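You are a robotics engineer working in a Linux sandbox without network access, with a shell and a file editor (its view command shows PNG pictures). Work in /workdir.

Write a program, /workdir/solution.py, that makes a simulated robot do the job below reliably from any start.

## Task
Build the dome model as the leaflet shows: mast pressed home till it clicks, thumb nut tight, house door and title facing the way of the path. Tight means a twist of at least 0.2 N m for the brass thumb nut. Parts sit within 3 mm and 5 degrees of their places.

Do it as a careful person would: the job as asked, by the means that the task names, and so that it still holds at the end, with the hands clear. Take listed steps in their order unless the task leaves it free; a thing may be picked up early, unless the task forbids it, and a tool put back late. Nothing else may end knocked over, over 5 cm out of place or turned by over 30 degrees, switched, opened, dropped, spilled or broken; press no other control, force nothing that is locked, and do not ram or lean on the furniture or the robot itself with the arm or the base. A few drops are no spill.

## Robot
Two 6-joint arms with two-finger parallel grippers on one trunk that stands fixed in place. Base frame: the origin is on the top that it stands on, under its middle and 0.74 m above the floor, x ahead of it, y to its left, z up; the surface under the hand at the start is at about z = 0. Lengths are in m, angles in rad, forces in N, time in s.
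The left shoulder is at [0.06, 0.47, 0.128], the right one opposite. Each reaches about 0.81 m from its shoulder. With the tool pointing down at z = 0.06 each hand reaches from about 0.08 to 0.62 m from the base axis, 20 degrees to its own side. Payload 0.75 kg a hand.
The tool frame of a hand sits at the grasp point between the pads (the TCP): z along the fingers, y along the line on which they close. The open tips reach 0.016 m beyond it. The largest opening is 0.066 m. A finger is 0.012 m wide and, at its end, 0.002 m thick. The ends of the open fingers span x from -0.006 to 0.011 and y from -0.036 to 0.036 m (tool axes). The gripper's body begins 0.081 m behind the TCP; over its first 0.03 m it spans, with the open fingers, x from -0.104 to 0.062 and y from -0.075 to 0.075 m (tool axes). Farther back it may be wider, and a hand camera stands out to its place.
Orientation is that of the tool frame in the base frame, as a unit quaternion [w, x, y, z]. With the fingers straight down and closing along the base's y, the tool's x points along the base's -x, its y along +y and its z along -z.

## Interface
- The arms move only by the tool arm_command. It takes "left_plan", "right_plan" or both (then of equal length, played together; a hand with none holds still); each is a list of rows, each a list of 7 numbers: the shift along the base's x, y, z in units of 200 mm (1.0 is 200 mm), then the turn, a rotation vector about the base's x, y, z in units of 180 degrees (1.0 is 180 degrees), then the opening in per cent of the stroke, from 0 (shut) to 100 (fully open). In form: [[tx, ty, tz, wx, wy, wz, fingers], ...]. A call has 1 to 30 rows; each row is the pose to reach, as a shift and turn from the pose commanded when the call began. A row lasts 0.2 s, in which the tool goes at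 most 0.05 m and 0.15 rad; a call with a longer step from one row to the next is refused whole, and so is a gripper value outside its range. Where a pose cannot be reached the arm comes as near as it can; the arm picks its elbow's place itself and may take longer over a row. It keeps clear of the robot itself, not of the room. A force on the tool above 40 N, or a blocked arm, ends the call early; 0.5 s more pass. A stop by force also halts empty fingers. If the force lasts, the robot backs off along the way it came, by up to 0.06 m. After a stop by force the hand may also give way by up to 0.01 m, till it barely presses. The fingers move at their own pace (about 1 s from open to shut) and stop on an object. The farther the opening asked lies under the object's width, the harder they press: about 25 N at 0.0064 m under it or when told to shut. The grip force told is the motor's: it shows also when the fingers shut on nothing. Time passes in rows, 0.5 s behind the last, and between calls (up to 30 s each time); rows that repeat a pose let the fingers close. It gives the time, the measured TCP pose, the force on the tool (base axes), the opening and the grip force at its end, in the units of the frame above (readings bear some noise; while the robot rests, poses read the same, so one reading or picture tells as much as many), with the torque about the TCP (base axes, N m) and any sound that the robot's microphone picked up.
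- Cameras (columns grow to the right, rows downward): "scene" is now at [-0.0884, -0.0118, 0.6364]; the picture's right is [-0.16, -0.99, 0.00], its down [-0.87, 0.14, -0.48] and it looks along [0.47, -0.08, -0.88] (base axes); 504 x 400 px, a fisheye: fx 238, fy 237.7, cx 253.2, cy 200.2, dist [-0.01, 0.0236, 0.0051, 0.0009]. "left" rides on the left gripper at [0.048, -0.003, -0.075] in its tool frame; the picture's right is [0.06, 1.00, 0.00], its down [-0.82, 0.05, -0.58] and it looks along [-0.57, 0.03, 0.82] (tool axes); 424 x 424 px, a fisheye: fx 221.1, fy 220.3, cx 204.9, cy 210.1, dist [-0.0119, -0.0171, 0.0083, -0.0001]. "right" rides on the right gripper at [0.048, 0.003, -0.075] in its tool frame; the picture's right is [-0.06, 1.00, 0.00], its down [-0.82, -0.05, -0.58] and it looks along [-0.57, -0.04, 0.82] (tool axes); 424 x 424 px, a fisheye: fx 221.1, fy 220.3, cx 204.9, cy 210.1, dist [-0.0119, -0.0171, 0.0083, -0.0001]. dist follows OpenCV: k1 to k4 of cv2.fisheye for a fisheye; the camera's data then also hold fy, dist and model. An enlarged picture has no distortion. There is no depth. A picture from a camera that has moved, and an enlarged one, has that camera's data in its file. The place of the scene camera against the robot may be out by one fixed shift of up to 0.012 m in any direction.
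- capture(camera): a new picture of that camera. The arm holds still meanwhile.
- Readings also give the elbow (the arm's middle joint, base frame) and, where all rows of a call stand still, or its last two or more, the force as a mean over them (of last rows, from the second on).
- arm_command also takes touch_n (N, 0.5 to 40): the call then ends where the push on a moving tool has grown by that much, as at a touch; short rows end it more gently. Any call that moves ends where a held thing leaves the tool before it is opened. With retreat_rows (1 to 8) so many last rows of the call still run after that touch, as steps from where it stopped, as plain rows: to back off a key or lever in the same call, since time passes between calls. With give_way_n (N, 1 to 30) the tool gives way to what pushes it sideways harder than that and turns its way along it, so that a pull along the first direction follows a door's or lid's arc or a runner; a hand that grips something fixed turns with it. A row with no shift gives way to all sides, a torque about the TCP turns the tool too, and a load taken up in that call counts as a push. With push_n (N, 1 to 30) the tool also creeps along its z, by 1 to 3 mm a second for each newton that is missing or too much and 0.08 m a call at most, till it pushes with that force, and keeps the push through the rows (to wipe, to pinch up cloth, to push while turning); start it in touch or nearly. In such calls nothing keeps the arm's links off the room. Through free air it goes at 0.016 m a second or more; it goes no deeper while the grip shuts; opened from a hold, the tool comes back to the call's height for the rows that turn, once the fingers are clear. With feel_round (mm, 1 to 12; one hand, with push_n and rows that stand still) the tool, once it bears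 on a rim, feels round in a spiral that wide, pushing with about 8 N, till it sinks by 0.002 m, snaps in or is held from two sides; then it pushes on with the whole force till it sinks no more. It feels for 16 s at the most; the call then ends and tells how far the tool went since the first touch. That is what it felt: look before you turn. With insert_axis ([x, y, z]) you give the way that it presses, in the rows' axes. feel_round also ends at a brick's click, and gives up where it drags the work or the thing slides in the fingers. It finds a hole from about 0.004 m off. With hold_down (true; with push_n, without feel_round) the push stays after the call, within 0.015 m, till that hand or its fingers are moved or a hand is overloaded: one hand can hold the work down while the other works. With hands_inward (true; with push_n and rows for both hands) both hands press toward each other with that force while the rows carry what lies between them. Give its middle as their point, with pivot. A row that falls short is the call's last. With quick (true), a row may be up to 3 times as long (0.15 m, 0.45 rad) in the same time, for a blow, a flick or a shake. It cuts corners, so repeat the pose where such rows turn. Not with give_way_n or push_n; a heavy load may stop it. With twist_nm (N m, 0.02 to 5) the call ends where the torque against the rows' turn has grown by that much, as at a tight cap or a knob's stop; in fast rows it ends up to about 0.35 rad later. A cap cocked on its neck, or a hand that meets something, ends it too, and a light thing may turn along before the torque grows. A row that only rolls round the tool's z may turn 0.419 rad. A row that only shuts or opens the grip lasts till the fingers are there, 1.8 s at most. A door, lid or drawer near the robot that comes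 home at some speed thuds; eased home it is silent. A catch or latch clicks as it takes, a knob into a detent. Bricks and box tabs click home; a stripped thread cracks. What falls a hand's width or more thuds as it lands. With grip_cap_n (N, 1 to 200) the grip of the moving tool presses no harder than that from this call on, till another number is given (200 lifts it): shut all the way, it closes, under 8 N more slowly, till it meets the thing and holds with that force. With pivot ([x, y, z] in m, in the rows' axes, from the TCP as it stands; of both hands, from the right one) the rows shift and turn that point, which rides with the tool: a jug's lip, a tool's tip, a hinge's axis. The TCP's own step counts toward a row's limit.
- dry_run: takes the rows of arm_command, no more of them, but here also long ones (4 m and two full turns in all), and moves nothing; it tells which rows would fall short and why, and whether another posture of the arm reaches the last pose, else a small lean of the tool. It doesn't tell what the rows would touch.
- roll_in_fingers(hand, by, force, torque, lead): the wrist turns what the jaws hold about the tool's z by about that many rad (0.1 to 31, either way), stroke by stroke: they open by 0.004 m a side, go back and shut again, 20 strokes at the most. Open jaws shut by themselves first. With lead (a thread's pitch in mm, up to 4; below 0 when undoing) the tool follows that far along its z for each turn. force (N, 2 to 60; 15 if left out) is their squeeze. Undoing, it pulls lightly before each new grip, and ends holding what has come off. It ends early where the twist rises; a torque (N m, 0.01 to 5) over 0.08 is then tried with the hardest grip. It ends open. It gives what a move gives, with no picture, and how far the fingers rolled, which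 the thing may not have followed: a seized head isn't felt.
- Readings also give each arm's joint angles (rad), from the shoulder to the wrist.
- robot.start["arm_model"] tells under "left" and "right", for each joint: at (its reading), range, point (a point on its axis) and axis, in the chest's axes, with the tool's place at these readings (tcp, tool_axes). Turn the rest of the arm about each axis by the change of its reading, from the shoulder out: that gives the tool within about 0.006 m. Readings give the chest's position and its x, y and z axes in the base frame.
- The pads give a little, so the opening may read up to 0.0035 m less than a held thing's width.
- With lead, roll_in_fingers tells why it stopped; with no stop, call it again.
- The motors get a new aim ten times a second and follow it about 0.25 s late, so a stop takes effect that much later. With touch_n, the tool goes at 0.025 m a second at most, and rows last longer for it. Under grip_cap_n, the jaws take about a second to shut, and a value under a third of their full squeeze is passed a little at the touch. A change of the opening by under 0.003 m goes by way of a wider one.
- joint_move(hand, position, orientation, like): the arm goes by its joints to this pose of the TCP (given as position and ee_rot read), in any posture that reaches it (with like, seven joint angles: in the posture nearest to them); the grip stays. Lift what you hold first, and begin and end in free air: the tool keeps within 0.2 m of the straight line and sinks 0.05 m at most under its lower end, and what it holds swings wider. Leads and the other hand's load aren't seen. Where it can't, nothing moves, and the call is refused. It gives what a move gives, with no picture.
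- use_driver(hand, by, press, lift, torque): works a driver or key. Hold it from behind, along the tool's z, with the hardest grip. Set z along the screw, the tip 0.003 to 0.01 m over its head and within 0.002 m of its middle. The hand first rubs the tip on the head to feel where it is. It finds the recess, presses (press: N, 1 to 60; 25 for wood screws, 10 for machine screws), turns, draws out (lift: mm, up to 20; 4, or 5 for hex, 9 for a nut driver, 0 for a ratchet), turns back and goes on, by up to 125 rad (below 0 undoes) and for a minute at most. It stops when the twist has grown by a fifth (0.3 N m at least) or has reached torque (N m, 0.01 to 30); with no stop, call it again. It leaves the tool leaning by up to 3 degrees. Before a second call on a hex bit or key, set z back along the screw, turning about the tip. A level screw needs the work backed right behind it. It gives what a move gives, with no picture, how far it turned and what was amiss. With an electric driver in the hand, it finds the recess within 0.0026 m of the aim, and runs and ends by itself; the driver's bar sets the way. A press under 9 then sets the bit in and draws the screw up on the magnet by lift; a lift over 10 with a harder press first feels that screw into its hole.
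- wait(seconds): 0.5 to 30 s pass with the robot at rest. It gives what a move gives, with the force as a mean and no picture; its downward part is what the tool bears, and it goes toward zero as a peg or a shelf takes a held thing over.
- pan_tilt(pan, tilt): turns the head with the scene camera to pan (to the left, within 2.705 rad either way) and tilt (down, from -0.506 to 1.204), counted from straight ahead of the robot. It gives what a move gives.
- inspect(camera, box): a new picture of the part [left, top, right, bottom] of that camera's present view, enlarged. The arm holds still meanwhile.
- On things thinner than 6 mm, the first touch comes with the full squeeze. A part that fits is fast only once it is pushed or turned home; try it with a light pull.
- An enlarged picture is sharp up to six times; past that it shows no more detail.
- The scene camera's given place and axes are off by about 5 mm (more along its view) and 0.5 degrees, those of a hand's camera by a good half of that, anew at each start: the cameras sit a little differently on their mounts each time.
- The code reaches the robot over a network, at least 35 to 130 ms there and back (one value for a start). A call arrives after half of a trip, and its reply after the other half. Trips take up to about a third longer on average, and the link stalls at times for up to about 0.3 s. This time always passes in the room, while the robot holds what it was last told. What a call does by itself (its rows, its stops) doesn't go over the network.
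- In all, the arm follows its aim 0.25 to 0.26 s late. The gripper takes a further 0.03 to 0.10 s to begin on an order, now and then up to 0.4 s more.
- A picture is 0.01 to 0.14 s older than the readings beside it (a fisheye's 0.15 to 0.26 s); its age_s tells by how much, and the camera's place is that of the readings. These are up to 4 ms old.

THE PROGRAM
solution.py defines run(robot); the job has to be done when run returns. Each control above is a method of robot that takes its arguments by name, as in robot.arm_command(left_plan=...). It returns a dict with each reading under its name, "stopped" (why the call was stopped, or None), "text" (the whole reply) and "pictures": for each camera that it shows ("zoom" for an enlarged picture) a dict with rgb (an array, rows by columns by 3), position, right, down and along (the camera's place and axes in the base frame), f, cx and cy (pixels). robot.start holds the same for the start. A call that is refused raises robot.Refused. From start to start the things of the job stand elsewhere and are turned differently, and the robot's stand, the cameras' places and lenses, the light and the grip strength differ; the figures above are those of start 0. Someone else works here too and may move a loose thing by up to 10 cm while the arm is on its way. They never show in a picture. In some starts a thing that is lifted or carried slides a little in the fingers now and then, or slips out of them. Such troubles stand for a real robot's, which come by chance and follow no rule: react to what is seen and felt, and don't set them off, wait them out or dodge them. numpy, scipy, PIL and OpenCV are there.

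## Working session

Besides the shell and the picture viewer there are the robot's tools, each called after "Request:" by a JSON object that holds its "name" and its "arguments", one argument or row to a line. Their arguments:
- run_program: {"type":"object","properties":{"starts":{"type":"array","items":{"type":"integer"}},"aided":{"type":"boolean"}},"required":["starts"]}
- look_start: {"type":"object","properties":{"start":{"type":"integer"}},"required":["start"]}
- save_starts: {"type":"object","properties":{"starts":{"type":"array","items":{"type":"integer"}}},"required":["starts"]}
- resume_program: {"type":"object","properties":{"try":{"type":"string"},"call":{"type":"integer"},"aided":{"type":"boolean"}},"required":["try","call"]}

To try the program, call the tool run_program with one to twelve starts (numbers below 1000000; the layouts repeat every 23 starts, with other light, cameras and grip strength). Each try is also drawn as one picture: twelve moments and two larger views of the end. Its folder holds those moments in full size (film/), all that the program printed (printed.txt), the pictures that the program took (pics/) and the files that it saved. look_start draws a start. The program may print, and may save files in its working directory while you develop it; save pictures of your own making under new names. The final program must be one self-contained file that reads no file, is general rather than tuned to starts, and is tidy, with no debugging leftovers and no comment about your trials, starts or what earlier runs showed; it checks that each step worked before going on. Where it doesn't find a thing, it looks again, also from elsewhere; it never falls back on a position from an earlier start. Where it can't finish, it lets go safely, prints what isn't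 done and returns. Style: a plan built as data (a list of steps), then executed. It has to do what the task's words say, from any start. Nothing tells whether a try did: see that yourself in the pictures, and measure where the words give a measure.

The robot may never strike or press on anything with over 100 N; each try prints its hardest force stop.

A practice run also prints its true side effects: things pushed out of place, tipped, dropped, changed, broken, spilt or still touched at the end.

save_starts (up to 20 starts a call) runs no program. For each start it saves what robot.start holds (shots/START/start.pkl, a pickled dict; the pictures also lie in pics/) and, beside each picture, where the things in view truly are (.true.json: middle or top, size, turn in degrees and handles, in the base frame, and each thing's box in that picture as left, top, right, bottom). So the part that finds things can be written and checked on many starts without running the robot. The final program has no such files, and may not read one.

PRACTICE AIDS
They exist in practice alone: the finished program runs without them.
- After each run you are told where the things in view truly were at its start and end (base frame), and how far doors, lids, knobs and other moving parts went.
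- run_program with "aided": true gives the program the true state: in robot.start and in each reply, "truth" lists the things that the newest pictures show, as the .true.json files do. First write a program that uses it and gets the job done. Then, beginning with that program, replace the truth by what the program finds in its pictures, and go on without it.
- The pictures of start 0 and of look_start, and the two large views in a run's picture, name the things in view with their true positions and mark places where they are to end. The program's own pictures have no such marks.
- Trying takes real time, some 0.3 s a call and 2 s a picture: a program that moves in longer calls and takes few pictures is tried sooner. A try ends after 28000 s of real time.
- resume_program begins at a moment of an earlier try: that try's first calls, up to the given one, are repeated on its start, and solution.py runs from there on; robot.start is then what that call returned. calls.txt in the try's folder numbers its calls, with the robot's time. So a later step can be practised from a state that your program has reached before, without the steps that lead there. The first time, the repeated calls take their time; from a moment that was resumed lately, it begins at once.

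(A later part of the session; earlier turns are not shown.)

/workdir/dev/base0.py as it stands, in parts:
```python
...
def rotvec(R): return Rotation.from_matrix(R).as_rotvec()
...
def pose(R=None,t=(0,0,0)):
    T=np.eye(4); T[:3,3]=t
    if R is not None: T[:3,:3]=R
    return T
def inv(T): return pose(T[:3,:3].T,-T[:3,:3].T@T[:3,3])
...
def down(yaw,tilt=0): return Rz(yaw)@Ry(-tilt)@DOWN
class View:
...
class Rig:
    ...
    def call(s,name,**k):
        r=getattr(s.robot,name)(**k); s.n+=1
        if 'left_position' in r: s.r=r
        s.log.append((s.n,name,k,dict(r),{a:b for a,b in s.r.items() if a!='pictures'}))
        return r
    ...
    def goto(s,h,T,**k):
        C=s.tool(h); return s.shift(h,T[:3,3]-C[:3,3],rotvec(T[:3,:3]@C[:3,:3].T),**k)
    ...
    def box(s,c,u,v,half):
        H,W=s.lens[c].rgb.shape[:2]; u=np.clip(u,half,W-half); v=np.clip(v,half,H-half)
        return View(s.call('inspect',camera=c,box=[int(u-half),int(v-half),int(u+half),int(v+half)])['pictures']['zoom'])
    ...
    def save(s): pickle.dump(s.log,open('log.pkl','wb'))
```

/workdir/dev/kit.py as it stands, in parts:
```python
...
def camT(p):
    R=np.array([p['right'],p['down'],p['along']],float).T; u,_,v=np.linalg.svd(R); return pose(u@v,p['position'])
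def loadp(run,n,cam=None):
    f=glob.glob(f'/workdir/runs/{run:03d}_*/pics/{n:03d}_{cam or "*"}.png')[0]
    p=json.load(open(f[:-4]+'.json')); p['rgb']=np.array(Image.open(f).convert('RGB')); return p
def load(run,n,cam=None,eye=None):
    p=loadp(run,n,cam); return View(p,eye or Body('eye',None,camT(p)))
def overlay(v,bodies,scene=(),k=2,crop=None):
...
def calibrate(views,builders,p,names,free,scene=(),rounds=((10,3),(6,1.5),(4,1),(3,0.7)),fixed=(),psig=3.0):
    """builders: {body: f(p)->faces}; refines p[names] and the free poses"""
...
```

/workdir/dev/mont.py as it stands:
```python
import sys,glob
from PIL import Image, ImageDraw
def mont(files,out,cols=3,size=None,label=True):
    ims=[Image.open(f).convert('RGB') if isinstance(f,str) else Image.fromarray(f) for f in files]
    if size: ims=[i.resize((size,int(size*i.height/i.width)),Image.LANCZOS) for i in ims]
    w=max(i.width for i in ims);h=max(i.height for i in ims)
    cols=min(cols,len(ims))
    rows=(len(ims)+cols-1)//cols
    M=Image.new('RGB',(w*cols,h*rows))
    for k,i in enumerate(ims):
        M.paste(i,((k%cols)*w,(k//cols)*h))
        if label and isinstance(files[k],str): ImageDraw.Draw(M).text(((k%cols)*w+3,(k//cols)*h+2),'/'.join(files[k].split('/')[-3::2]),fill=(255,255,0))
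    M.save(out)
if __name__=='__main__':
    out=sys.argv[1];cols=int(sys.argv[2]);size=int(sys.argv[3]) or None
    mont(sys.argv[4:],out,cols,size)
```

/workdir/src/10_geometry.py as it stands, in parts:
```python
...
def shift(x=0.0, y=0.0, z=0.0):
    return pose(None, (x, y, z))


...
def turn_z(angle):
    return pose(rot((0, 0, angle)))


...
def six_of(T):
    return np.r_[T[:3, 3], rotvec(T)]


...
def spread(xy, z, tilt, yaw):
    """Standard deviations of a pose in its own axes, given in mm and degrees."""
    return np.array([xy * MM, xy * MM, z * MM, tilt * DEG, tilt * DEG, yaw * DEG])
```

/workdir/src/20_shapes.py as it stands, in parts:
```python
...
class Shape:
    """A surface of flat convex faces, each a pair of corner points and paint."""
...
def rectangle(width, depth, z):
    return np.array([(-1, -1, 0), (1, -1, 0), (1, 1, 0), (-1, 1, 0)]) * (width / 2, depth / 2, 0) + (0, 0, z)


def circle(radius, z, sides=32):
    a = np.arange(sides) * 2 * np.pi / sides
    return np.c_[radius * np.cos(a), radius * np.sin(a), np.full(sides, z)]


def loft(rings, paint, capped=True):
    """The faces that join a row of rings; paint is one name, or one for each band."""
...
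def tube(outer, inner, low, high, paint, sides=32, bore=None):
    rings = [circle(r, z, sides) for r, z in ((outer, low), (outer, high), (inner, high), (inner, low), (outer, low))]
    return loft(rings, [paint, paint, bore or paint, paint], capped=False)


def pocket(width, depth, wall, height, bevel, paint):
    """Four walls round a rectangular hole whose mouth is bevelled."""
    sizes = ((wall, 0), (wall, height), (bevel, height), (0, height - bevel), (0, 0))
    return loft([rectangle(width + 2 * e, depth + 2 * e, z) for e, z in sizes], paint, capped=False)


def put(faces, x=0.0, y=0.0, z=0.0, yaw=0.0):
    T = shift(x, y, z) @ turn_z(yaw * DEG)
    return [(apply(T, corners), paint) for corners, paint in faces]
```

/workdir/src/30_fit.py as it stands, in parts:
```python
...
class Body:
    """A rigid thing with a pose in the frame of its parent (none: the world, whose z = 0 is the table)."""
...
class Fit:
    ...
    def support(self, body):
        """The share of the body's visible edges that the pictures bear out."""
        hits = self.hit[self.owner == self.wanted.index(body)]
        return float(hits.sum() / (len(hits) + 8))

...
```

View /workdir/v/a.png

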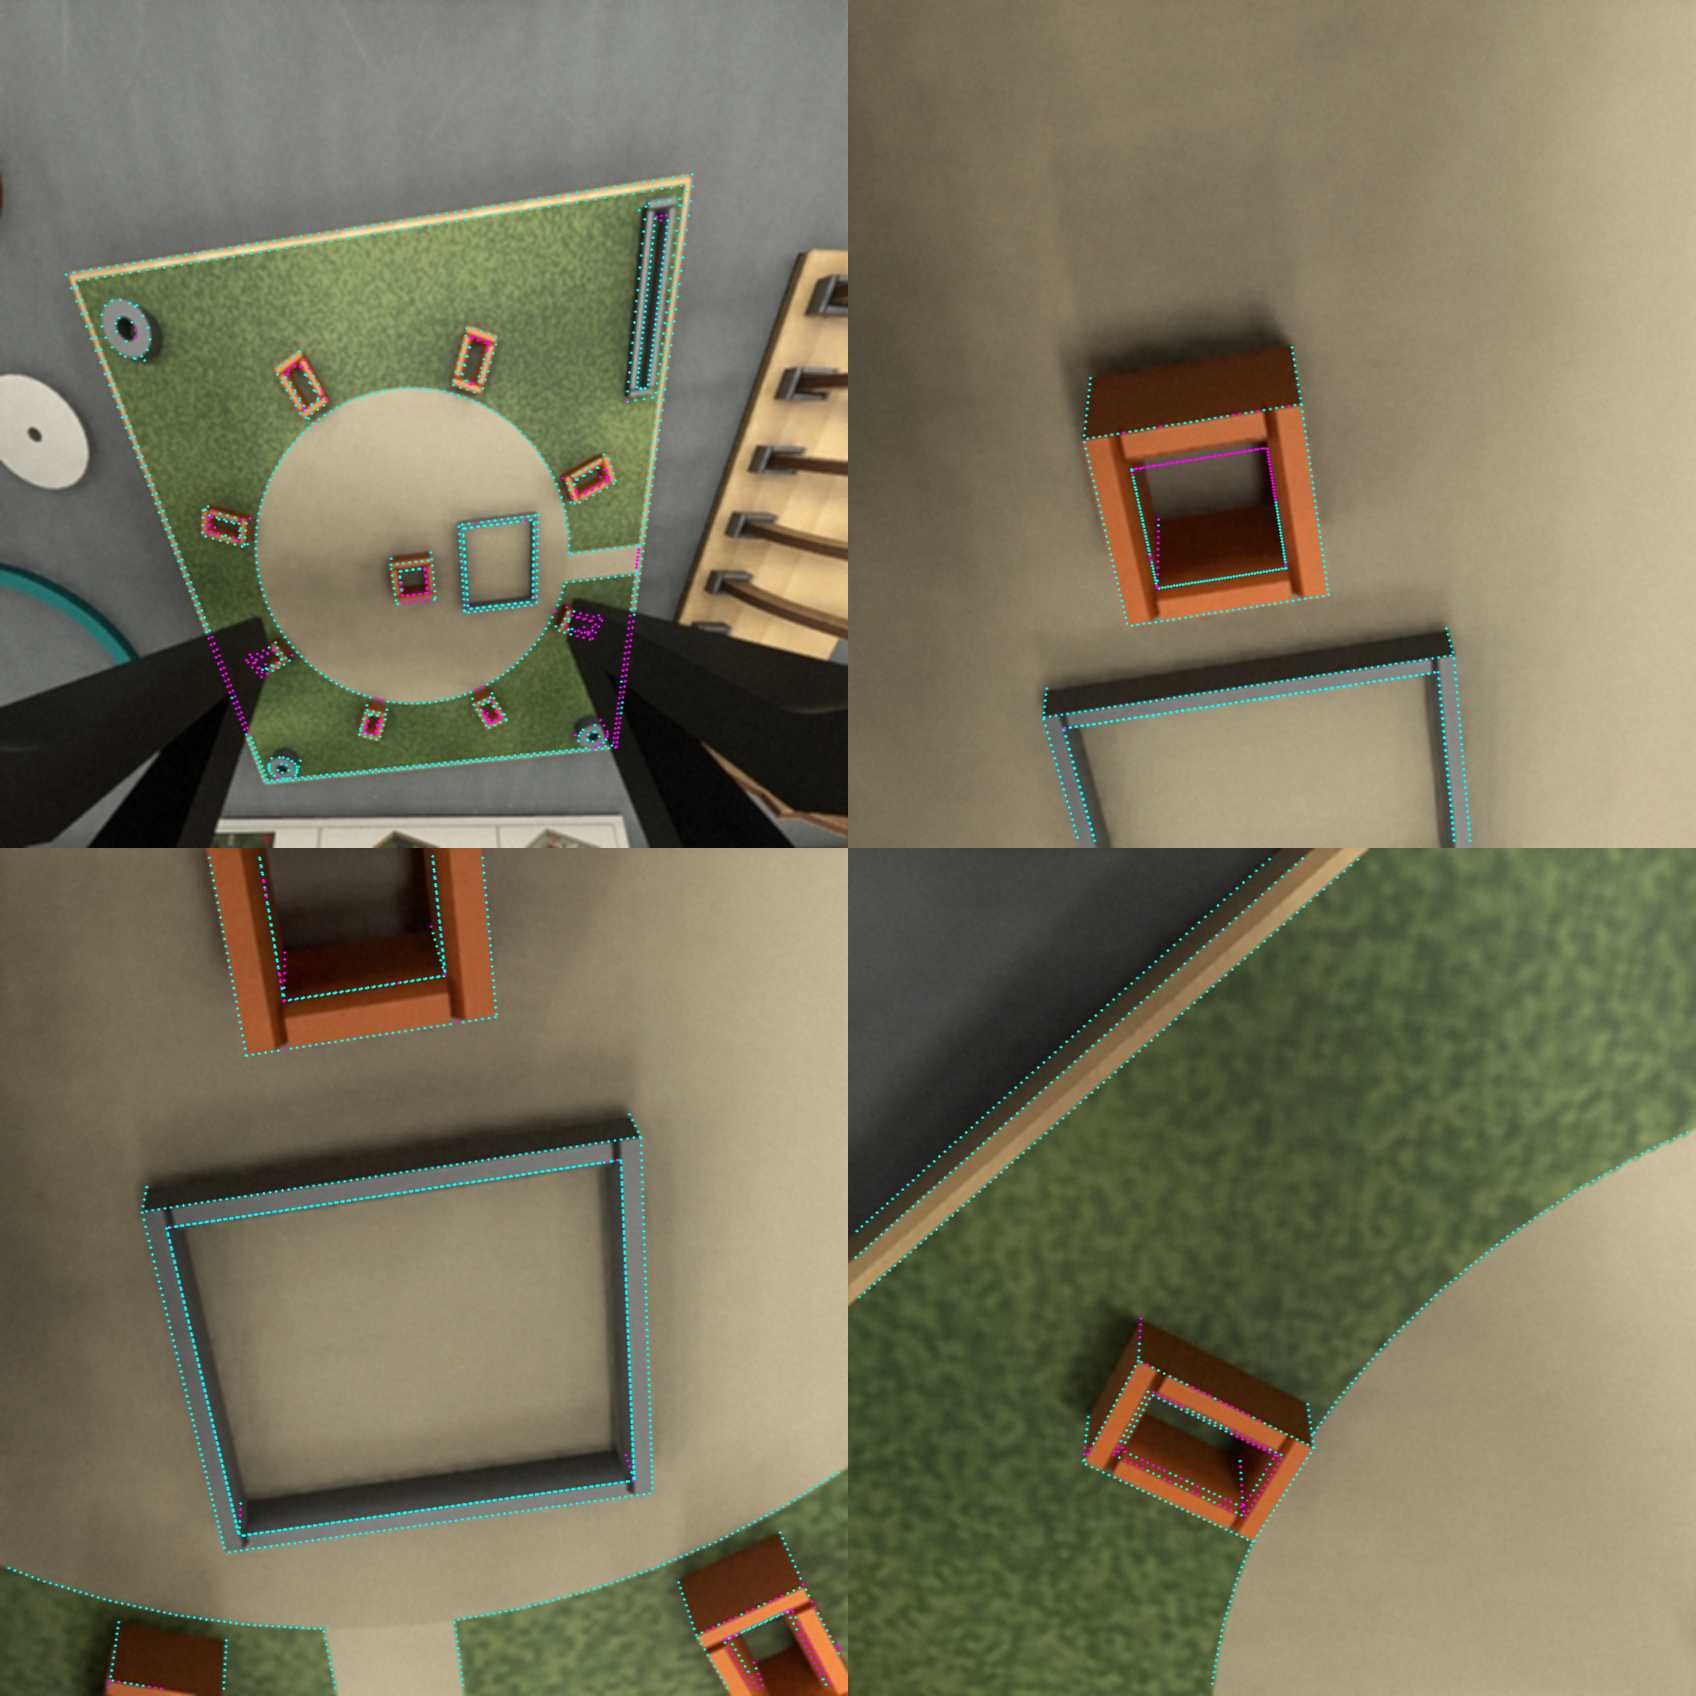

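```bash
cd /workdir; python3 - <<'EOF'
s=open('src/20_shapes.py').read()
a=s.index('def pocket'); b=s.index('def put')
s=s[:a]+'''def slab(width, depth, low, high, bevel, paint):
    """A block whose upper and lower edges are bevelled."""
    sizes = ((bevel, low), (0, low + bevel), (0, high - bevel), (bevel, high))
    return loft([rectangle(width - 2 * e, depth - 2 * e, z) for e, z in sizes], paint)


def pocket(width, depth, wall, height, flare, lead, paint):
    """Four walls round a rectangular hole whose mouth widens by flare over the depth lead."""
    sizes = ((wall, 0), (wall, height), (flare, height), (0, height - lead), (0, 0))
    return loft([rectangle(width + 2 * e, depth + 2 * e, z) for e, z in sizes], paint, capped=False)


'''+s[b:]
open('src/20_shapes.py','w').write(s)
EOF
cat > dev/c_board.py <<'EOF'
from kit import *
def board(p):
    f=slab(p['W'],p['H'],-p['t'],0,p['bv'],'pine')+[(rectangle(p['W']-2*p['e'],p['H']-2*p['e'],0.02),'lawn'),(circle(p['rs'],0.06,64),'sand')]
    f+=put([(rectangle(p['pw'],p['H']/2-p['e']-80,0.04),'sand')],p['px'],-(p['H']/2-p['e']+80)/2)
    for k in range(8): f+=put(put(pocket(p['rl'],p['rw'],p['rwall'],p['rh'],p['rb'],p['rd'],'orange'),p['R']),yaw=22.5+45*k)
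    f+=pocket(p['m'],p['m'],p['mwall'],p['mh'],p['mb'],p['md'],'orange')
    f+=put(pocket(p['hw'],p['hd'],p['hwall'],p['hh'],p['hb'],p['hl'],'grey'),p['hx'],p['hy'])
    f+=put(pocket(p['tw'],p['td'],p['twall'],p['th'],p['tb'],p['tl'],'grey'),p['tx'],p['ty'])
    for sx,sy in ((-1,1),(1,1),(-1,-1)): f+=put(tube(p['co'],p['ci'],0,p['ch'],'grey',24,'dark'),sx*p['ax'],sy*p['ay'])
    return f
if __name__=='__main__':
    p=dict(W=300,H=270,t=16,bv=1.8,e=3,rs=91.5,pw=17,px=-8.2,rl=15,rw=7,rwall=3.5,rh=12,rb=1.2,rd=3,R=105.2,m=14.4,mwall=4.2,mh=16.7,mb=1.2,md=3,hw=45.4,hd=37.4,hwall=3,hh=6.6,hb=0.9,hl=2.5,hx=0,hy=-50,tw=61,td=5,twall=3.5,th=8,tb=1.0,tl=2.5,tx=107,ty=-120,co=10.1,ci=4.27,ch=13,ax=126,ay=111)
    B=Body('board',Shape(board(p)),shift(0.285,-0.021,0.018)@turn_z(-173*DEG))
    groups=[(4,[17]),(5,[3,4,5]),(5,[8,9,10]),(5,[12,13,14]),(5,[18,19]),(5,[21]),(5,[25,26]),(5,[28]),(5,[31,32]),(5,[35]),(5,[38,39]),(5,[41]),(5,[45,46]),(5,[48]),(4,[2])]
    views=[];free={}
    for run,ns in groups:
        eye=Body('eye',None,camT(loadp(run,ns[0]))); T0=eye.T.copy(); vs=[load(run,n,eye=eye) for n in ns]
        if len(ns)==1 and run==5:
            eye.T=eye.T@E; f=Fit(vs[:1],[B],{eye:spread(3,3,2,2)},reaches=(50,20,6),tries=30)
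        else: f=Fit(vs[:1],[B],{eye:spread(8,8,3,3)},reaches=(24,12,6),tries=10)
        f=Fit(vs[:2],[B],{eye:spread(8,8,3,3)},reaches=(12,6,4)); E=inv(T0)@eye.T
        print(ns,round(f.support(B),2),six_of(E)/spread(1,1,1,1))
        if f.support(B)>0.4: views+=vs; free[eye]=spread(8,8,3,3)
    names=[n for n in p if n not in('W',)]
    calibrate(views,{B:board},p,names,free,rounds=((8,3),(6,1.5),(4,1),(3,0.7)),psig=1.5)
    pickle.dump((p,[v.eye.T for v in views]),open('/workdir/v/board.pkl','wb'))
    mont([overlay(v,[B],k=2,crop=(60,100,360,400)) for v in views[11:] if v.dist is None][:9],'/workdir/v/a.png',3)
EOF
cd dev; time python3 c_board.py
```

```text
[17] 0.74 [-0.69  4.56 21.78  0.19  0.1  -0.25]
[3, 4, 5] 0.78 [-7.7   3.07 -4.02  3.03  3.48 -1.95]
[8, 9, 10] 0.77 [-3.66 -8.13 -4.52 -2.68  4.4  -0.48]
[12, 13, 14] 0.78 [ 3.07 -7.33 -2.38 -3.8   0.91 -4.24]
[18, 19] 0.7 [-4.47 -2.9  -5.27 -0.77  3.95  0.31]
[21] 0.8 [-5.59  0.16 -6.   -0.92  1.35  0.33]
[25, 26] 0.74 [-4.11 -5.81 -3.44 -1.61  4.11  0.1 ]
[28] 0.78 [-4.85  0.79 -4.67 -0.6   1.86  0.14]
[31, 32] 0.54 [-3.79 -6.18 -2.35 -1.49  4.25  1.01]
[35] 0.84 [-4.83  0.17 -2.76  0.08  1.24  0.54]
[38, 39] 0.72 [-6.94 -7.45 -3.31 -1.92  4.64  1.04]
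[41] 0.86 [-7.14 -0.84 -2.49 -0.43  1.75  0.8 ]
[45, 46] 0.71 [-8.47 -8.39 -6.08 -1.71  3.93  0.37]
[48] 0.9 [-11.66  -0.66 -11.88  -0.52   3.89   1.26]
[2] 0.81 [-7.95  1.48 -2.2   2.63  3.98 -2.82]
rms 0.53 inl 0.62 H=269.57(0.10) t=18.16(0.11) bv=1.52(0.02) e=3.19(0.02) rs=91.25(0.04) pw=17.00(0.11) px=-8.12(0.06) rl=14.81(0.14) rw=6.82(0.13) rwall=3.57(0.07) rh=11.92(0.05) rb=1.20(0.07) rd=2.90(0.52) R=104.87(0.05) m=14.66(0.06) mwall=4.04(0.04) mh=16.05(0.05) mb=-0.11(0.04) md=2.75(1.42) hw=45.05(0.05) hd=36.94(0.05) hwall=3.19(0.03) hh=5.89(0.03) hb=1.09(0.03) hl=2.49(0.22) hx=-0.07(0.02) hy=-50.03(0.03) tw=61.84(0.17) td=5.31(0.06) twall=3.07(0.04) th=7.80(0.08) tb=0.80(0.04) tl=1.16(0.05) tx=107.48(0.11) ty=-118.97(0.07) co=10.07(0.03) ci=4.28(0.05) ch=12.95(0.07) ax=125.82(0.07) ay=110.57(0.07)
real	0m22.869s
user	0m23.695s
sys	0m0.412s
```

View /workdir/v/a.png

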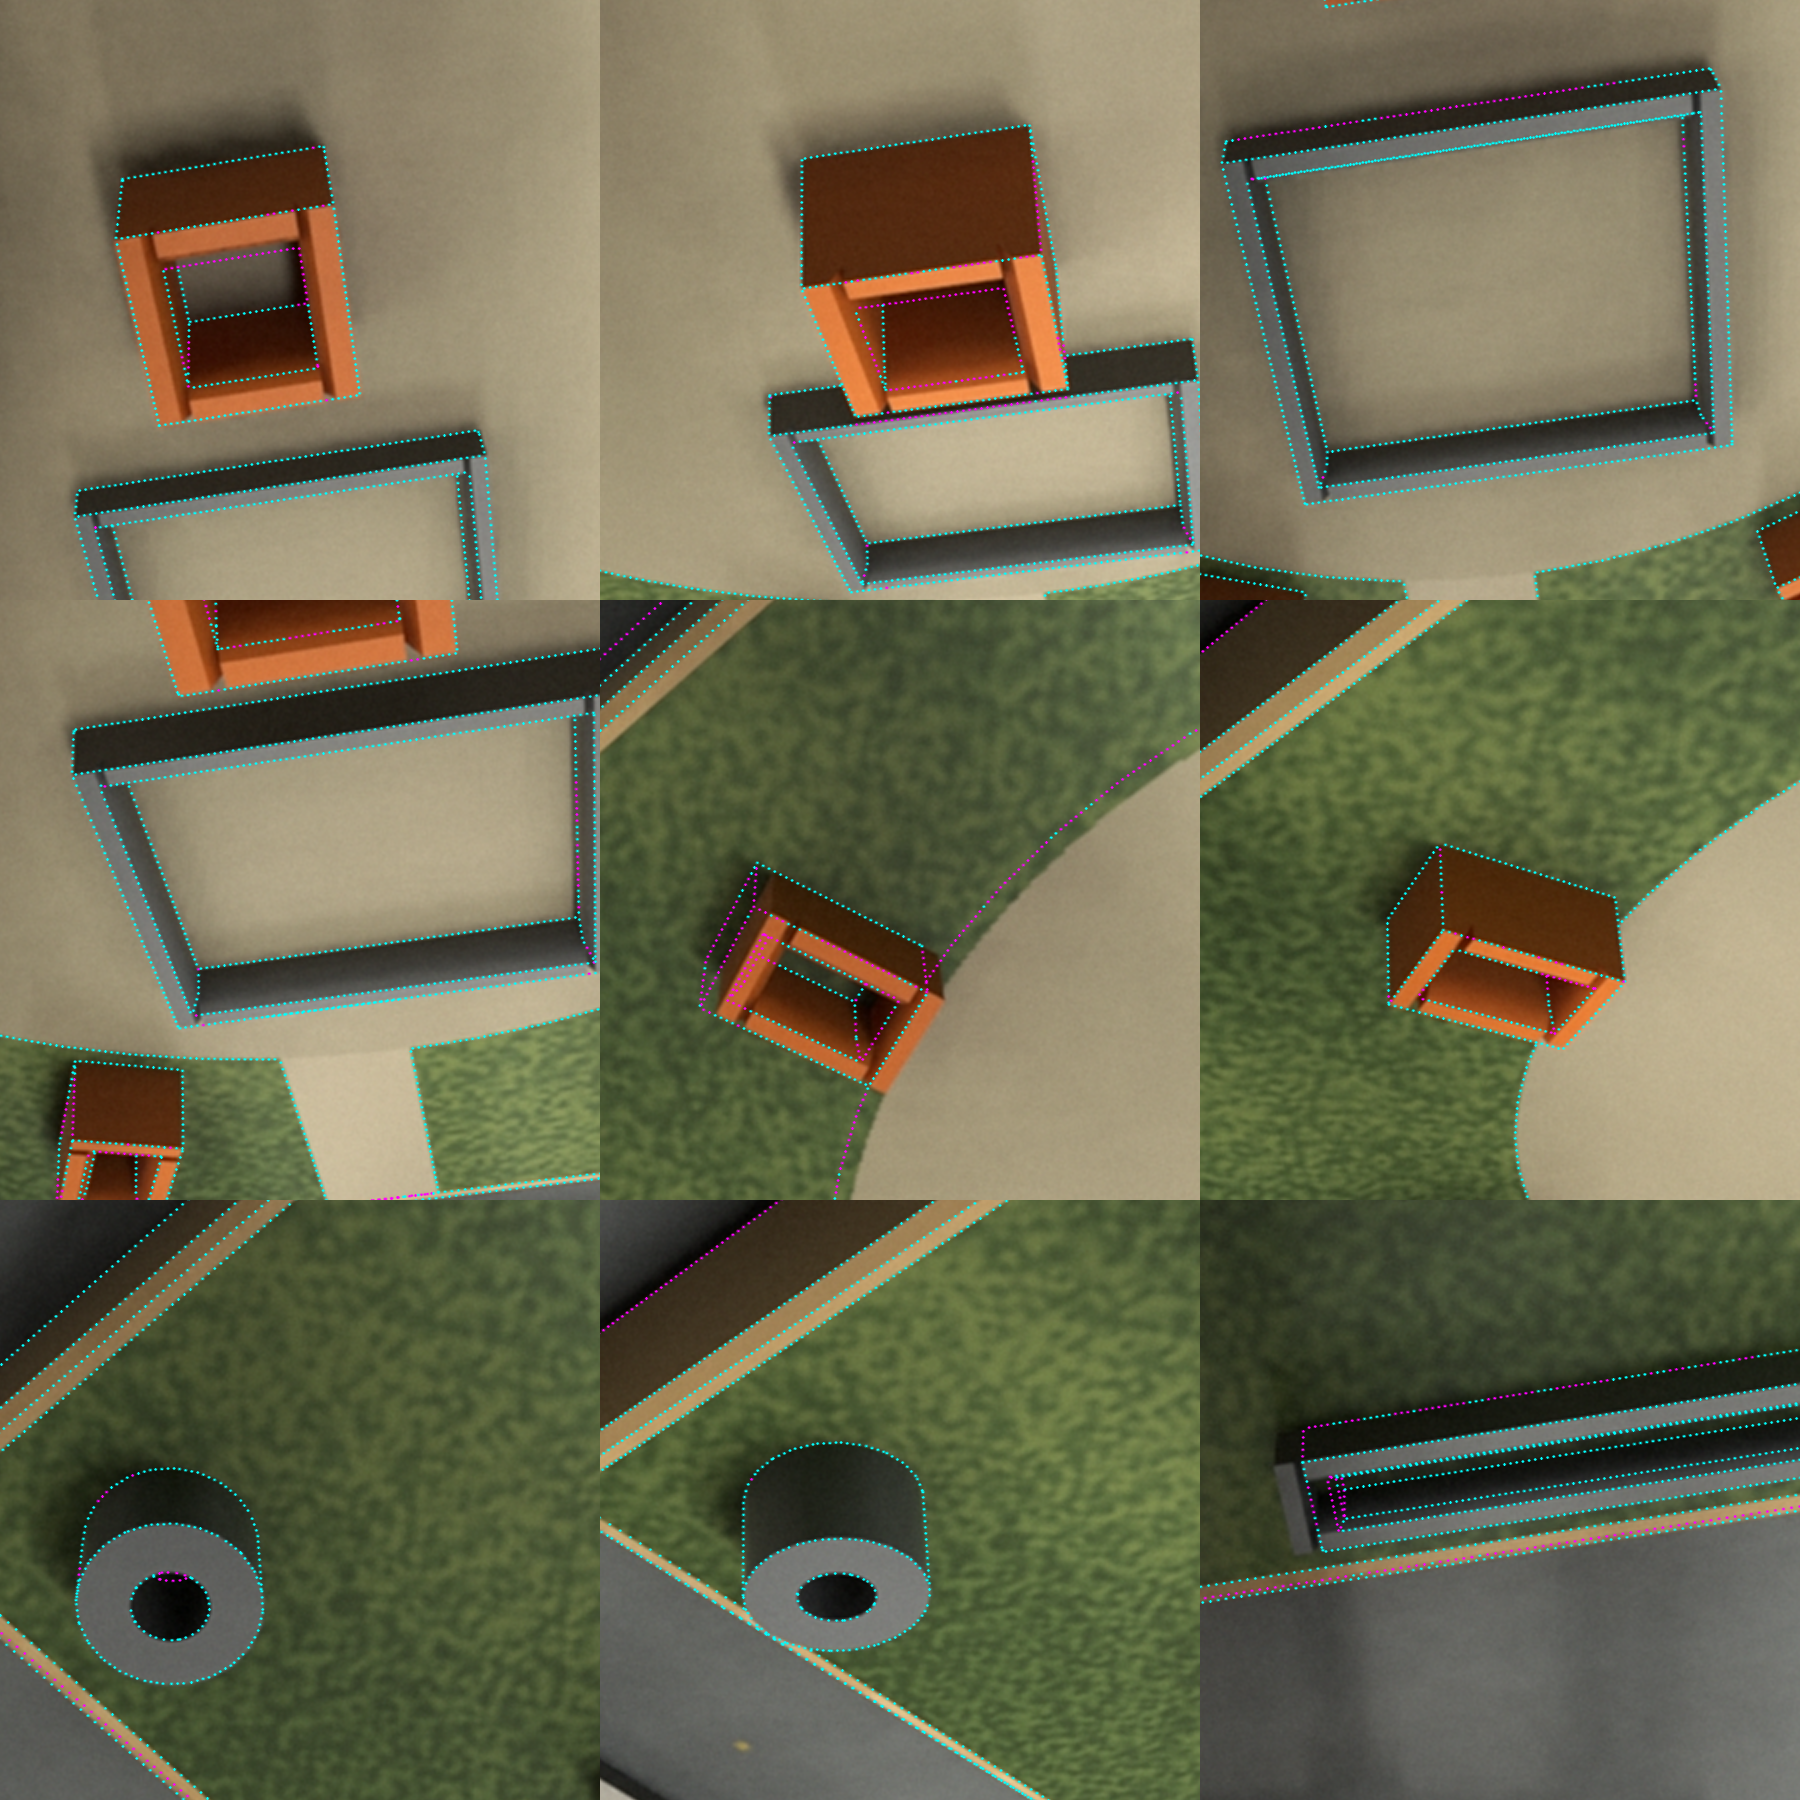

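```bash
cd /workdir; cat > dev/e1.py <<'EOF'
def run(robot):
    g=Rig(robot); t0=time.time()
    g.goto('left',pose(down(0),[0.3,0.42,0.28]))
    h='right'
    def z(tag): g.box(h,205,140,95); g.log[-1]=g.log[-1]+(tag,)
    g.goto(h,pose(down(60*D),[0.26,-0.12,0.26]))
    g.goto(h,pose(down(60*D),[0.30,-0.02,0.17]))
    for i in range(3): z('settle')
    for w in (0.5,1,3): g.call('wait',seconds=w); z('wait')
    for ax in range(3):
        for sg,n in ((1,6),(-1,8)):
            for i in range(n):
                g.shift(h,np.eye(3)[ax]*0.001*sg,hold=1); z(f'{"xyz"[ax]}{sg:+d}')
    for ax in range(3):
        for sg,n in ((1,3),(-1,5)):
            for i in range(n):
                g.shift(h,w=np.eye(3)[ax]*D*sg,hold=1); z(f'r{"xyz"[ax]}{sg:+d}')
    for i in range(6):
        g.shift(h,[0,0,-0.005],hold=1); z('z-5')
    for i in range(3):
        g.shift(h,[0,0,0.01],hold=1); z('z+10')
    print('real',time.time()-t0)
    g.save()
EOF
cat dev/base0.py dev/e1.py > solution.py
cat > src/25_parts.py <<'EOF'


BOARD_TOP = 18.0
SOCKET_RADIUS = 105.0
SOCKET_ANGLES = 22.5 + 45.0 * np.arange(8)
HOUSE_AT, TITLE_AT = (0.0, -50.0), (106.0, -119.0)
TREE_AT = {"red tree": (-126.0, -111.0), "first green tree": (-126.0, 111.0), "second green tree": (126.0, 111.0)}
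RIB_POCKET = pocket(14.8, 6.8, 3.55, 12, 1.2, 3, "orange")


def board_faces():
    """The origin is in the middle of the lawn; the path runs toward -y."""
    faces = slab(300, 269.7, -BOARD_TOP, 0, 1.5, "pine")
    faces += [(rectangle(293.7, 263.4, 0.02), "lawn"), (circle(91.3, 0.06, 64), "sand")]
    faces += put([(rectangle(17, 51.7, 0.04), "sand")], -8.1, -105.85)
    for angle in SOCKET_ANGLES:
        faces += put(put(RIB_POCKET, SOCKET_RADIUS), yaw=angle)
    faces += pocket(14.6, 14.6, 4.05, 16, 1.3, 3, "orange")
    faces += put(pocket(45, 37, 3.2, 6, 1.1, 2.5, "grey"), *HOUSE_AT)
    faces += put(pocket(61, 5, 3.2, 8, 1.0, 2.5, "grey"), *TITLE_AT)
    for place in TREE_AT.values():
        faces += put(tube(10.05, 4.25, 0, 13, "grey", 24, "dark"), *place)
    return faces
EOF
cat > dev/an1.py <<'EOF'
from kit import *
run=int(sys.argv[1])
log=pickle.load(open(glob.glob(f'/workdir/runs/{run:03d}_*/log.pkl')[0],'rb'))
B=Body('board',Shape(board_faces()),shift(0.285,-0.021,0.018)@turn_z(-173*DEG))
def tool(r,h):
    q=r[h+'_ee_rot']; return pose(Rotation.from_quat([q[1],q[2],q[3],q[0]]).as_matrix(),r[h+'_position'])
st=pickle.load(open('/workdir/shots/0/start.pkl','rb')); h='right'
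mount=inv(tool(st,h))@camT(st['pictures'][h])
E=np.eye(4); ref=None
for e in log:
    if e[1]=='inspect' and len(e)>5:
        p=e[3]['pictures']['zoom']; R=camT(p)@inv(mount); hand=Body('h',None,R@E); v=View(p,Body('eye',None,mount,hand))
        f=Fit([v],[B],{hand:spread(8,8,3,3)},reaches=(40,16,6),tries=20); f=Fit([v],[B],{hand:spread(8,8,3,3)},reaches=(6,4,3))
        E=inv(R)@hand.T
        if ref is None: ref=R.copy(),hand.T.copy()
        d=lambda T,T0: np.r_[(T[:3,3]-T0[:3,3])/MM,rotvec(T@inv(T0))/DEG]
        fm=lambda a:' '.join(f'{x:5.1f}' for x in a)
        print(f'{e[5]:6s} {f.support(B):.2f} read',fm(d(R,ref[0])),'| true',fm(d(hand.T,ref[1])),'| F',fm(e[4][h+'_wrist_force']))
print(six_of(E)/spread(1,1,1,1))
EOF
```

```text
(no output)
```

Request:
{"name": "run_program", "arguments": {
  "starts": [0],
  "aided": true
}}

```text
start 0: the program ran to its end; ended at 92 s after 162 calls; force stops 0; side effects: none; picture: runs/007_start0/film.png
truly, at the start (base frame, m): site board middle [0.285, -0.021, 0.018], turned -173.0 degrees; plywood rib middle [0.159, 0.22, 0.074], turned -92.0 degrees; plywood rib middle [0.193, 0.219, 0.074], turned -92.0 degrees; plywood rib middle [0.227, 0.218, 0.074], turned -92.0 degrees; plywood rib middle [0.261, 0.217, 0.074], turned -92.0 degrees; plywood rib middle [0.295, 0.216, 0.074], turned -92.0 degrees; plywood rib middle [0.329, 0.214, 0.074], turned -92.0 degrees; plywood rib middle [0.363, 0.213, 0.074], turned -92.0 degrees; plywood rib middle [0.397, 0.212, 0.074], turned -92.0 degrees; green model tree middle [0.232, 0.434, 0.038], turned 17.0 degrees; green model tree middle [0.061, 0.242, 0.038], turned 51.0 degrees; red model tree middle [0.486, 0.427, 0.038], turned 133.0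 degrees; title plate middle [0.2, 0.335, 0.026], turned -90.0 degrees; model house middle [0.263, -0.48, 0.023], turned -171.0 degrees; crown hub middle [0.112, -0.226, 0.009], turned 94.0 degrees; clamp disc middle [0.215, -0.22, 0.004], turned -76.0 degrees
truly, at the end (base frame, m): site board middle [0.285, -0.021, 0.018], turned -173.0 degrees; plywood rib middle [0.159, 0.22, 0.074], turned -92.0 degrees; plywood rib middle [0.193, 0.219, 0.074], turned -92.0 degrees; plywood rib middle [0.227, 0.218, 0.074], turned -92.0 degrees; plywood rib middle [0.261, 0.217, 0.074], turned -92.0 degrees; plywood rib middle [0.295, 0.216, 0.074], turned -92.0 degrees; plywood rib middle [0.329, 0.214, 0.074], turned -92.0 degrees; plywood rib middle [0.363, 0.213, 0.074], turned -92.0 degrees; plywood rib middle [0.397, 0.212, 0.074], turned -92.0 degrees; green model tree middle [0.232, 0.434, 0.038], turned 17.0 degrees; green model tree middle [0.061, 0.242, 0.038], turned 51.0 degrees; red model tree middle [0.486, 0.427, 0.038], turned 133.0 degrees; title plate middle [0.2, 0.335, 0.026], turned -90.0 degrees; model house middle [0.263, -0.48, 0.023], turned -171.0 degrees; crown hub middle [0.112, -0.226, 0.009], turned 94.0 degrees; clamp disc middle [0.215, -0.22, 0.004], turned -76.0 degrees
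real 125.0536994934082
```

```bash
cd /workdir/dev; python3 an1.py 7
```

```text
settle 0.72 read   0.0   0.0   0.0   0.0   0.0   0.0 | true   0.0   0.0   0.0   0.0   0.0   0.0 | F  -2.9  -7.5  -2.1
settle 0.75 read  -0.0   0.2   0.0  -0.0  -0.1   0.0 | true   0.7   0.8  -0.1   0.0  -0.2  -0.1 | F  -2.9  -7.5  -2.1
settle 0.74 read  -0.0   0.3   0.0  -0.0  -0.1   0.0 | true   1.2   1.0  -0.2  -0.0  -0.2  -0.1 | F  -2.9  -7.5  -2.1
wait   0.76 read   0.0   0.4   0.0  -0.0  -0.1   0.0 | true   1.2   1.4  -0.0  -0.0  -0.4  -0.1 | F  -3.2  -8.2  -2.1
wait   0.76 read   0.0   0.7   0.3   0.0  -0.1   0.0 | true   1.1   1.7   0.1  -0.0  -0.4  -0.1 | F  -4.5  -6.8  -2.0
wait   0.74 read  -0.0   1.2   0.4   0.1  -0.2   0.1 | true   1.0   2.2   0.2   0.0  -0.5  -0.1 | F  -2.7  -6.1  -2.3
x+1    0.75 read   0.1   1.3  -0.1   0.1  -0.2   0.1 | true   1.1   2.6  -0.2  -0.0  -0.5  -0.1 | F  -3.9  -8.2  -2.7
x+1    0.74 read   0.3   2.1  -0.6   0.1  -0.2   0.1 | true   1.4   3.1  -0.8   0.0  -0.5  -0.1 | F  -4.2  -7.9  -3.1
x+1    0.75 read   0.3   2.1  -0.1   0.1  -0.2   0.1 | true   1.3   3.3  -0.3  -0.0  -0.5  -0.1 | F  -5.0  -7.1  -2.9
x+1    0.74 read   0.5   2.3  -0.1   0.1  -0.2   0.1 | true   1.5   3.3  -0.3   0.0  -0.5  -0.1 | F  -4.8  -8.3  -2.0
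x+1    0.76 read   0.7   2.6  -0.7   0.0  -0.1   0.1 | true   1.7   3.7  -0.9  -0.0  -0.5  -0.1 | F  -4.4  -8.6  -3.7
x+1    0.76 read   1.2   3.1  -0.6   0.0  -0.1   0.1 | true   2.2   4.5  -0.6  -0.1  -0.5  -0.1 | F  -3.9  -7.0  -2.9
x-1    0.75 read   1.4   3.2  -0.6   0.1  -0.2   0.1 | true   2.4   4.6  -0.6   0.0  -0.5  -0.1 | F  -1.2  -2.7  -1.1
x-1    0.73 read   1.5   3.4  -0.6   0.1  -0.2   0.1 | true   2.5   4.7  -0.7   0.0  -0.5  -0.1 | F  -1.1  -1.9   0.2
x-1    0.74 read   1.6   3.8  -0.9   0.2  -0.3   0.1 | true   2.7   5.2  -1.1   0.1  -0.6  -0.1 | F   0.7   0.4   1.4
x-1    0.75 read   1.6   3.8  -1.0   0.2  -0.3   0.1 | true   2.7   5.1  -1.2   0.2  -0.6  -0.1 | F   1.5   2.6   1.1
x-1    0.76 read   1.2   3.8  -1.6   0.1  -0.2   0.0 | true   2.3   4.9  -1.8   0.0  -0.5  -0.1 | F   3.0   4.1   1.7
x-1    0.76 read   1.1   3.8  -1.8   0.1  -0.2   0.0 | true   2.2   4.9  -1.9  -0.0  -0.5  -0.1 | F   2.4   4.7   1.8
x-1    0.76 read   0.0   3.7  -3.8  -0.1  -0.1   0.0 | true   1.2   4.7  -3.9  -0.2  -0.4  -0.1 | F   4.7   5.7   1.5
x-1    0.75 read  -0.8   3.7  -4.5  -0.2  -0.0   0.0 | true   0.1   4.8  -4.6  -0.3  -0.4  -0.2 | F   3.8   6.0   2.2
y+1    0.72 read  -0.9   3.8  -4.5  -0.2  -0.0  -0.0 | true   0.0   4.8  -4.6  -0.3  -0.4  -0.2 | F   0.4   1.2  -0.5
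y+1    0.72 read  -1.6   3.4  -4.4  -0.3   0.0  -0.0 | true  -0.5   4.5  -4.5  -0.4  -0.3  -0.2 | F  -1.4  -4.3  -1.6
y+1    0.73 read  -2.3   3.9  -4.1  -0.3   0.0  -0.0 | true  -1.3   5.0  -4.3  -0.4  -0.3  -0.2 | F  -1.8  -4.5  -1.4
y+1    0.74 read  -1.8   4.8  -1.7  -0.0  -0.1  -0.0 | true  -0.9   5.8  -1.9  -0.1  -0.5  -0.1 | F  -3.3  -7.7  -1.5
y+1    0.75 read  -2.3   6.1  -0.4   0.0  -0.2  -0.0 | true  -1.6   7.1  -0.6  -0.1  -0.5  -0.2 | F  -4.1  -8.4  -2.5
y+1    0.74 read  -2.1   7.3  -0.2   0.1  -0.2  -0.0 | true  -1.1   8.2  -0.4  -0.1  -0.6  -0.1 | F  -3.7  -9.3  -2.2
y-1    0.74 read  -2.1   7.4  -0.2   0.1  -0.2  -0.0 | true  -1.1   8.4  -0.3  -0.0  -0.6  -0.1 | F   0.2  -2.7  -0.7
y-1    0.74 read  -1.8   7.8  -0.2   0.2  -0.3  -0.0 | true  -0.9   8.8  -0.5   0.1  -0.6  -0.1 | F   1.5   1.2   0.5
y-1    0.73 read  -2.4   7.0  -3.3  -0.0  -0.2  -0.0 | true  -1.4   8.2  -3.2  -0.2  -0.5  -0.1 | F   3.7   5.6   2.5
y-1    0.73 read  -2.6   6.8  -4.1  -0.1  -0.1  -0.0 | true  -1.5   7.7  -4.3  -0.3  -0.4  -0.2 | F   3.6   5.9   1.9
y-1    0.73 read  -3.2   5.7  -8.1  -0.5   0.1   0.0 | true  -2.1   6.7  -7.8  -0.6  -0.2  -0.2 | F   4.6   7.3   2.5
y-1    0.73 read  -3.6   4.8  -9.1  -0.6   0.2   0.0 | true  -2.6   5.8  -9.2  -0.7  -0.1  -0.2 | F   5.3   9.3   1.0
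y-1    0.72 read  -3.6   4.8  -9.0  -0.6   0.2   0.0 | true  -2.6   5.7  -9.0  -0.7  -0.1  -0.2 | F   4.6   8.3   2.3
y-1    0.72 read  -3.9   4.2  -9.1  -0.6   0.2   0.0 | true  -2.9   5.2  -9.3  -0.7  -0.1  -0.2 | F   5.0   9.2   2.6
z+1    0.72 read  -3.9   4.1  -9.0  -0.6   0.2   0.0 | true  -2.9   5.1  -9.1  -0.7  -0.1  -0.2 | F   2.9   5.8   0.7
z+1    0.72 read  -4.3   3.3  -9.0  -0.8   0.2   0.0 | true  -3.4   4.4  -9.0  -0.9  -0.1  -0.2 | F   1.5   3.9   0.0
z+1    0.71 read  -4.9   2.6  -8.5  -1.0   0.4   0.0 | true  -3.9   3.6  -8.6  -1.1   0.1  -0.1 | F   0.3   0.1  -2.1
z+1    0.72 read  -4.9   2.5  -8.1  -1.0   0.4   0.0 | true  -3.9   3.7  -8.3  -1.1   0.0  -0.1 | F   1.8   2.6  -1.4
z+1    0.71 read  -5.0   1.7  -7.3  -1.1   0.4   0.0 | true  -4.1   2.8  -7.9  -1.2   0.1  -0.1 | F  -1.1  -0.7  -3.2
z+1    0.71 read  -5.0   1.9  -6.3  -1.1   0.4   0.0 | true  -4.2   3.0  -6.4  -1.2   0.1  -0.1 | F  -0.6  -1.1  -3.6
z-1    0.70 read  -4.9   1.9  -6.0  -1.0   0.4   0.0 | true  -4.0   3.1  -6.1  -1.1   0.1  -0.1 | F   0.7   1.0  -1.1
z-1    0.72 read  -4.4   2.3  -5.5  -0.9   0.3   0.0 | true  -3.9   3.4  -5.8  -1.0  -0.0  -0.1 | F   1.4   3.4  -0.3
z-1    0.71 read  -4.3   2.6  -5.3  -0.8   0.3   0.0 | true  -3.8   3.7  -5.5  -1.0  -0.1  -0.1 | F   0.9   3.0  -1.0
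z-1    0.70 read  -4.3   3.1  -5.5  -0.6   0.1  -0.0 | true  -3.2   4.4  -5.4  -0.7  -0.2  -0.1 | F   3.1   7.0   1.6
z-1    0.72 read  -4.1   3.6  -7.3  -0.5   0.1  -0.0 | true  -3.0   4.6  -7.2  -0.6  -0.2  -0.2 | F   3.9   7.5   1.6
z-1    0.73 read  -4.0   3.7  -7.5  -0.4   0.1  -0.0 | true  -3.0   4.8  -7.4  -0.5  -0.3  -0.2 | F   3.8   7.9   2.4
z-1    0.72 read  -4.0   3.7  -8.4  -0.4   0.0   0.0 | true  -2.9   4.9  -8.4  -0.5  -0.3  -0.2 | F   3.4   8.2   1.7
z-1    0.72 read  -3.8   3.4  -9.1  -0.4   0.0  -0.0 | true  -2.9   4.9  -9.2  -0.5  -0.3  -0.2 | F   4.6   7.6   1.3
rx+1   0.73 read  -5.1   4.1 -10.7   0.5  -0.0   0.0 | true  -4.1   5.4 -10.7   0.3  -0.4  -0.3 | F   3.8   8.3   1.6
rx+1   0.74 read  -6.0   4.8 -11.0   1.3  -0.1   0.1 | true  -5.2   6.1 -10.8   1.2  -0.5  -0.4 | F   4.4   8.7   0.6
rx+1   0.75 read  -6.5   5.6 -11.1   2.2  -0.1   0.2 | true  -5.3   6.5 -10.8   2.1  -0.5  -0.3 | F   4.0   8.2   1.9
rx-1   0.72 read  -7.5   3.0 -10.9   1.5   0.2   0.3 | true  -6.6   4.1 -10.7   1.4  -0.2  -0.1 | F  -1.6  -2.1  -1.9
rx-1   0.73 read  -5.9   1.0  -3.9   1.0  -0.1   0.3 | true  -5.3   2.2  -4.0   0.9  -0.5   0.0 | F  -4.8  -7.0  -2.9
rx-1   0.72 read  -5.1   1.2  -2.4   0.2   0.0   0.3 | true  -4.1   2.3  -2.6   0.1  -0.3   0.1 | F  -3.9  -8.4  -2.4
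rx-1   0.71 read  -2.8  -0.3  -2.4  -0.9  -0.2   0.3 | true  -2.0   0.5  -3.0  -0.8  -0.6   0.1 | F  -4.0  -8.5  -2.6
rx-1   0.71 read  -2.9  -0.9  -2.7  -1.7  -0.1   0.2 | true  -1.9   0.1  -3.1  -1.7  -0.4   0.1 | F  -3.3  -6.9  -3.0
ry+1   0.71 read  -4.5   0.8  -2.1  -1.9   0.8   0.2 | true  -3.6   1.6  -2.3  -2.0   0.4   0.2 | F  -4.6  -8.5  -3.1
ry+1   0.69 read  -7.0   2.0  -2.5  -1.6   1.5   0.3 | true  -6.3   3.3  -2.4  -1.7   1.1   0.3 | F  -3.6  -4.4  -1.7
ry+1   0.69 read  -7.0   1.2  -2.1  -1.9   2.4   0.4 | true  -6.3   2.4  -2.3  -2.0   1.9   0.5 | F  -5.5  -8.6  -2.7
ry-1   0.70 read  -5.1   1.8  -2.2  -1.7   1.8   0.3 | true  -4.3   3.0  -2.2  -1.8   1.4   0.4 | F  -0.4   0.9   1.5
ry-1   0.69 read  -1.9   1.3  -5.8  -1.9   0.9   0.3 | true  -0.7   2.4  -5.9  -1.9   0.6   0.3 | F   2.7   3.3   0.6
ry-1   0.71 read  -1.4   1.4  -7.2  -2.3   0.1   0.2 | true  -0.1   2.2  -7.6  -2.2  -0.1   0.2 | F   4.7   6.1   2.2
ry-1   0.70 read  -0.6   1.3 -11.5  -2.5  -0.6   0.1 | true   0.6   2.2 -11.9  -2.5  -0.8  -0.0 | F   5.6   8.8   1.0
ry-1   0.71 read  -1.3   1.9 -11.5  -2.3  -1.9   0.2 | true  -0.3   2.7 -12.3  -2.5  -2.1  -0.0 | F   4.8   8.6   1.7
rz+1   0.72 read  -1.7   1.2 -11.8  -2.5  -1.8   0.6 | true  -0.8   1.9 -12.3  -2.5  -2.0   0.5 | F   2.5   3.5  -0.3
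rz+1   0.70 read  -2.7   0.7 -11.5  -2.7  -1.7   1.6 | true  -1.4   1.2 -12.1  -2.7  -2.0   1.5 | F  -0.4  -0.6  -1.8
rz+1   0.70 read  -2.4   1.5 -11.2  -2.5  -1.6   2.7 | true  -1.6   2.1 -11.9  -2.4  -1.9   2.6 | F   2.1   3.1   0.3
rz-1   0.70 read  -2.3   1.1 -11.0  -2.6  -1.8   2.1 | true  -1.5   1.8 -11.6  -2.6  -2.1   2.0 | F   1.6   0.7  -1.9
rz-1   0.69 read  -3.3   0.5 -10.7  -2.7  -1.6   1.3 | true  -2.3   1.2 -11.4  -2.8  -1.8   1.2 | F   2.8   2.1  -0.5
rz-1   0.71 read  -2.7   1.3 -10.5  -2.5  -1.8   0.2 | true  -1.8   2.0 -11.2  -2.6  -2.0   0.1 | F   3.3   3.6   0.2
rz-1   0.70 read  -3.4   0.2 -10.0  -2.8  -1.7  -0.7 | true  -2.6   1.0 -10.9  -2.9  -1.9  -0.8 | F  -1.6  -2.4  -2.0
rz-1   0.72 read  -2.6   1.3 -10.0  -2.5  -1.9  -1.8 | true  -1.7   2.1 -10.8  -2.6  -2.1  -1.9 | F   2.0   1.8  -0.5
z-5    0.74 read  -2.4   1.8 -12.8  -2.2  -2.0  -1.8 | true  -1.5   2.8 -13.4  -2.4  -2.2  -1.9 | F   4.2   6.4   2.1
z-5    0.71 read  -2.6   2.1 -17.2  -2.2  -2.0  -1.7 | true  -1.5   2.8 -18.0  -2.4  -2.1  -2.0 | F   3.6   6.6   1.4
z-5    0.71 read  -2.5   1.9 -22.1  -2.2  -2.0  -1.7 | true  -1.7   2.8 -23.0  -2.5  -2.2  -2.0 | F   3.6   7.4   1.8
z-5    0.70 read  -2.6   2.0 -26.7  -2.2  -2.0  -1.7 | true  -1.8   2.8 -27.4  -2.4  -2.2  -2.1 | F   3.1   5.9   2.3
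z-5    0.68 read  -2.9   1.8 -31.9  -2.1  -2.1  -1.6 | true  -2.0   2.6 -32.5  -2.4  -2.3  -2.1 | F   3.6   5.3   1.9
z-5    0.67 read  -3.0   1.5 -36.8  -2.1  -2.0  -1.6 | true  -2.2   2.3 -37.4  -2.3  -2.3  -2.1 | F   2.2   6.2   1.6
z+10   0.68 read  -4.5  -1.0 -32.7  -2.9  -1.7  -1.7 | true  -3.5  -0.1 -33.6  -3.1  -1.9  -2.1 | F  -0.1  -2.6  -2.7
z+10   0.70 read  -4.1  -0.2 -22.3  -2.8  -1.7  -1.8 | true  -3.3   0.5 -23.0  -3.0  -1.9  -2.0 | F  -1.3  -2.9  -3.3
z+10   0.71 read  -4.0   0.1 -10.5  -2.7  -1.7  -1.9 | true  -2.9   1.0 -11.2  -2.9  -1.9  -2.0 | F  -2.3  -3.7  -2.8
[ 4.79  0.62  0.96 -4.01 -0.02 -3.03]
```

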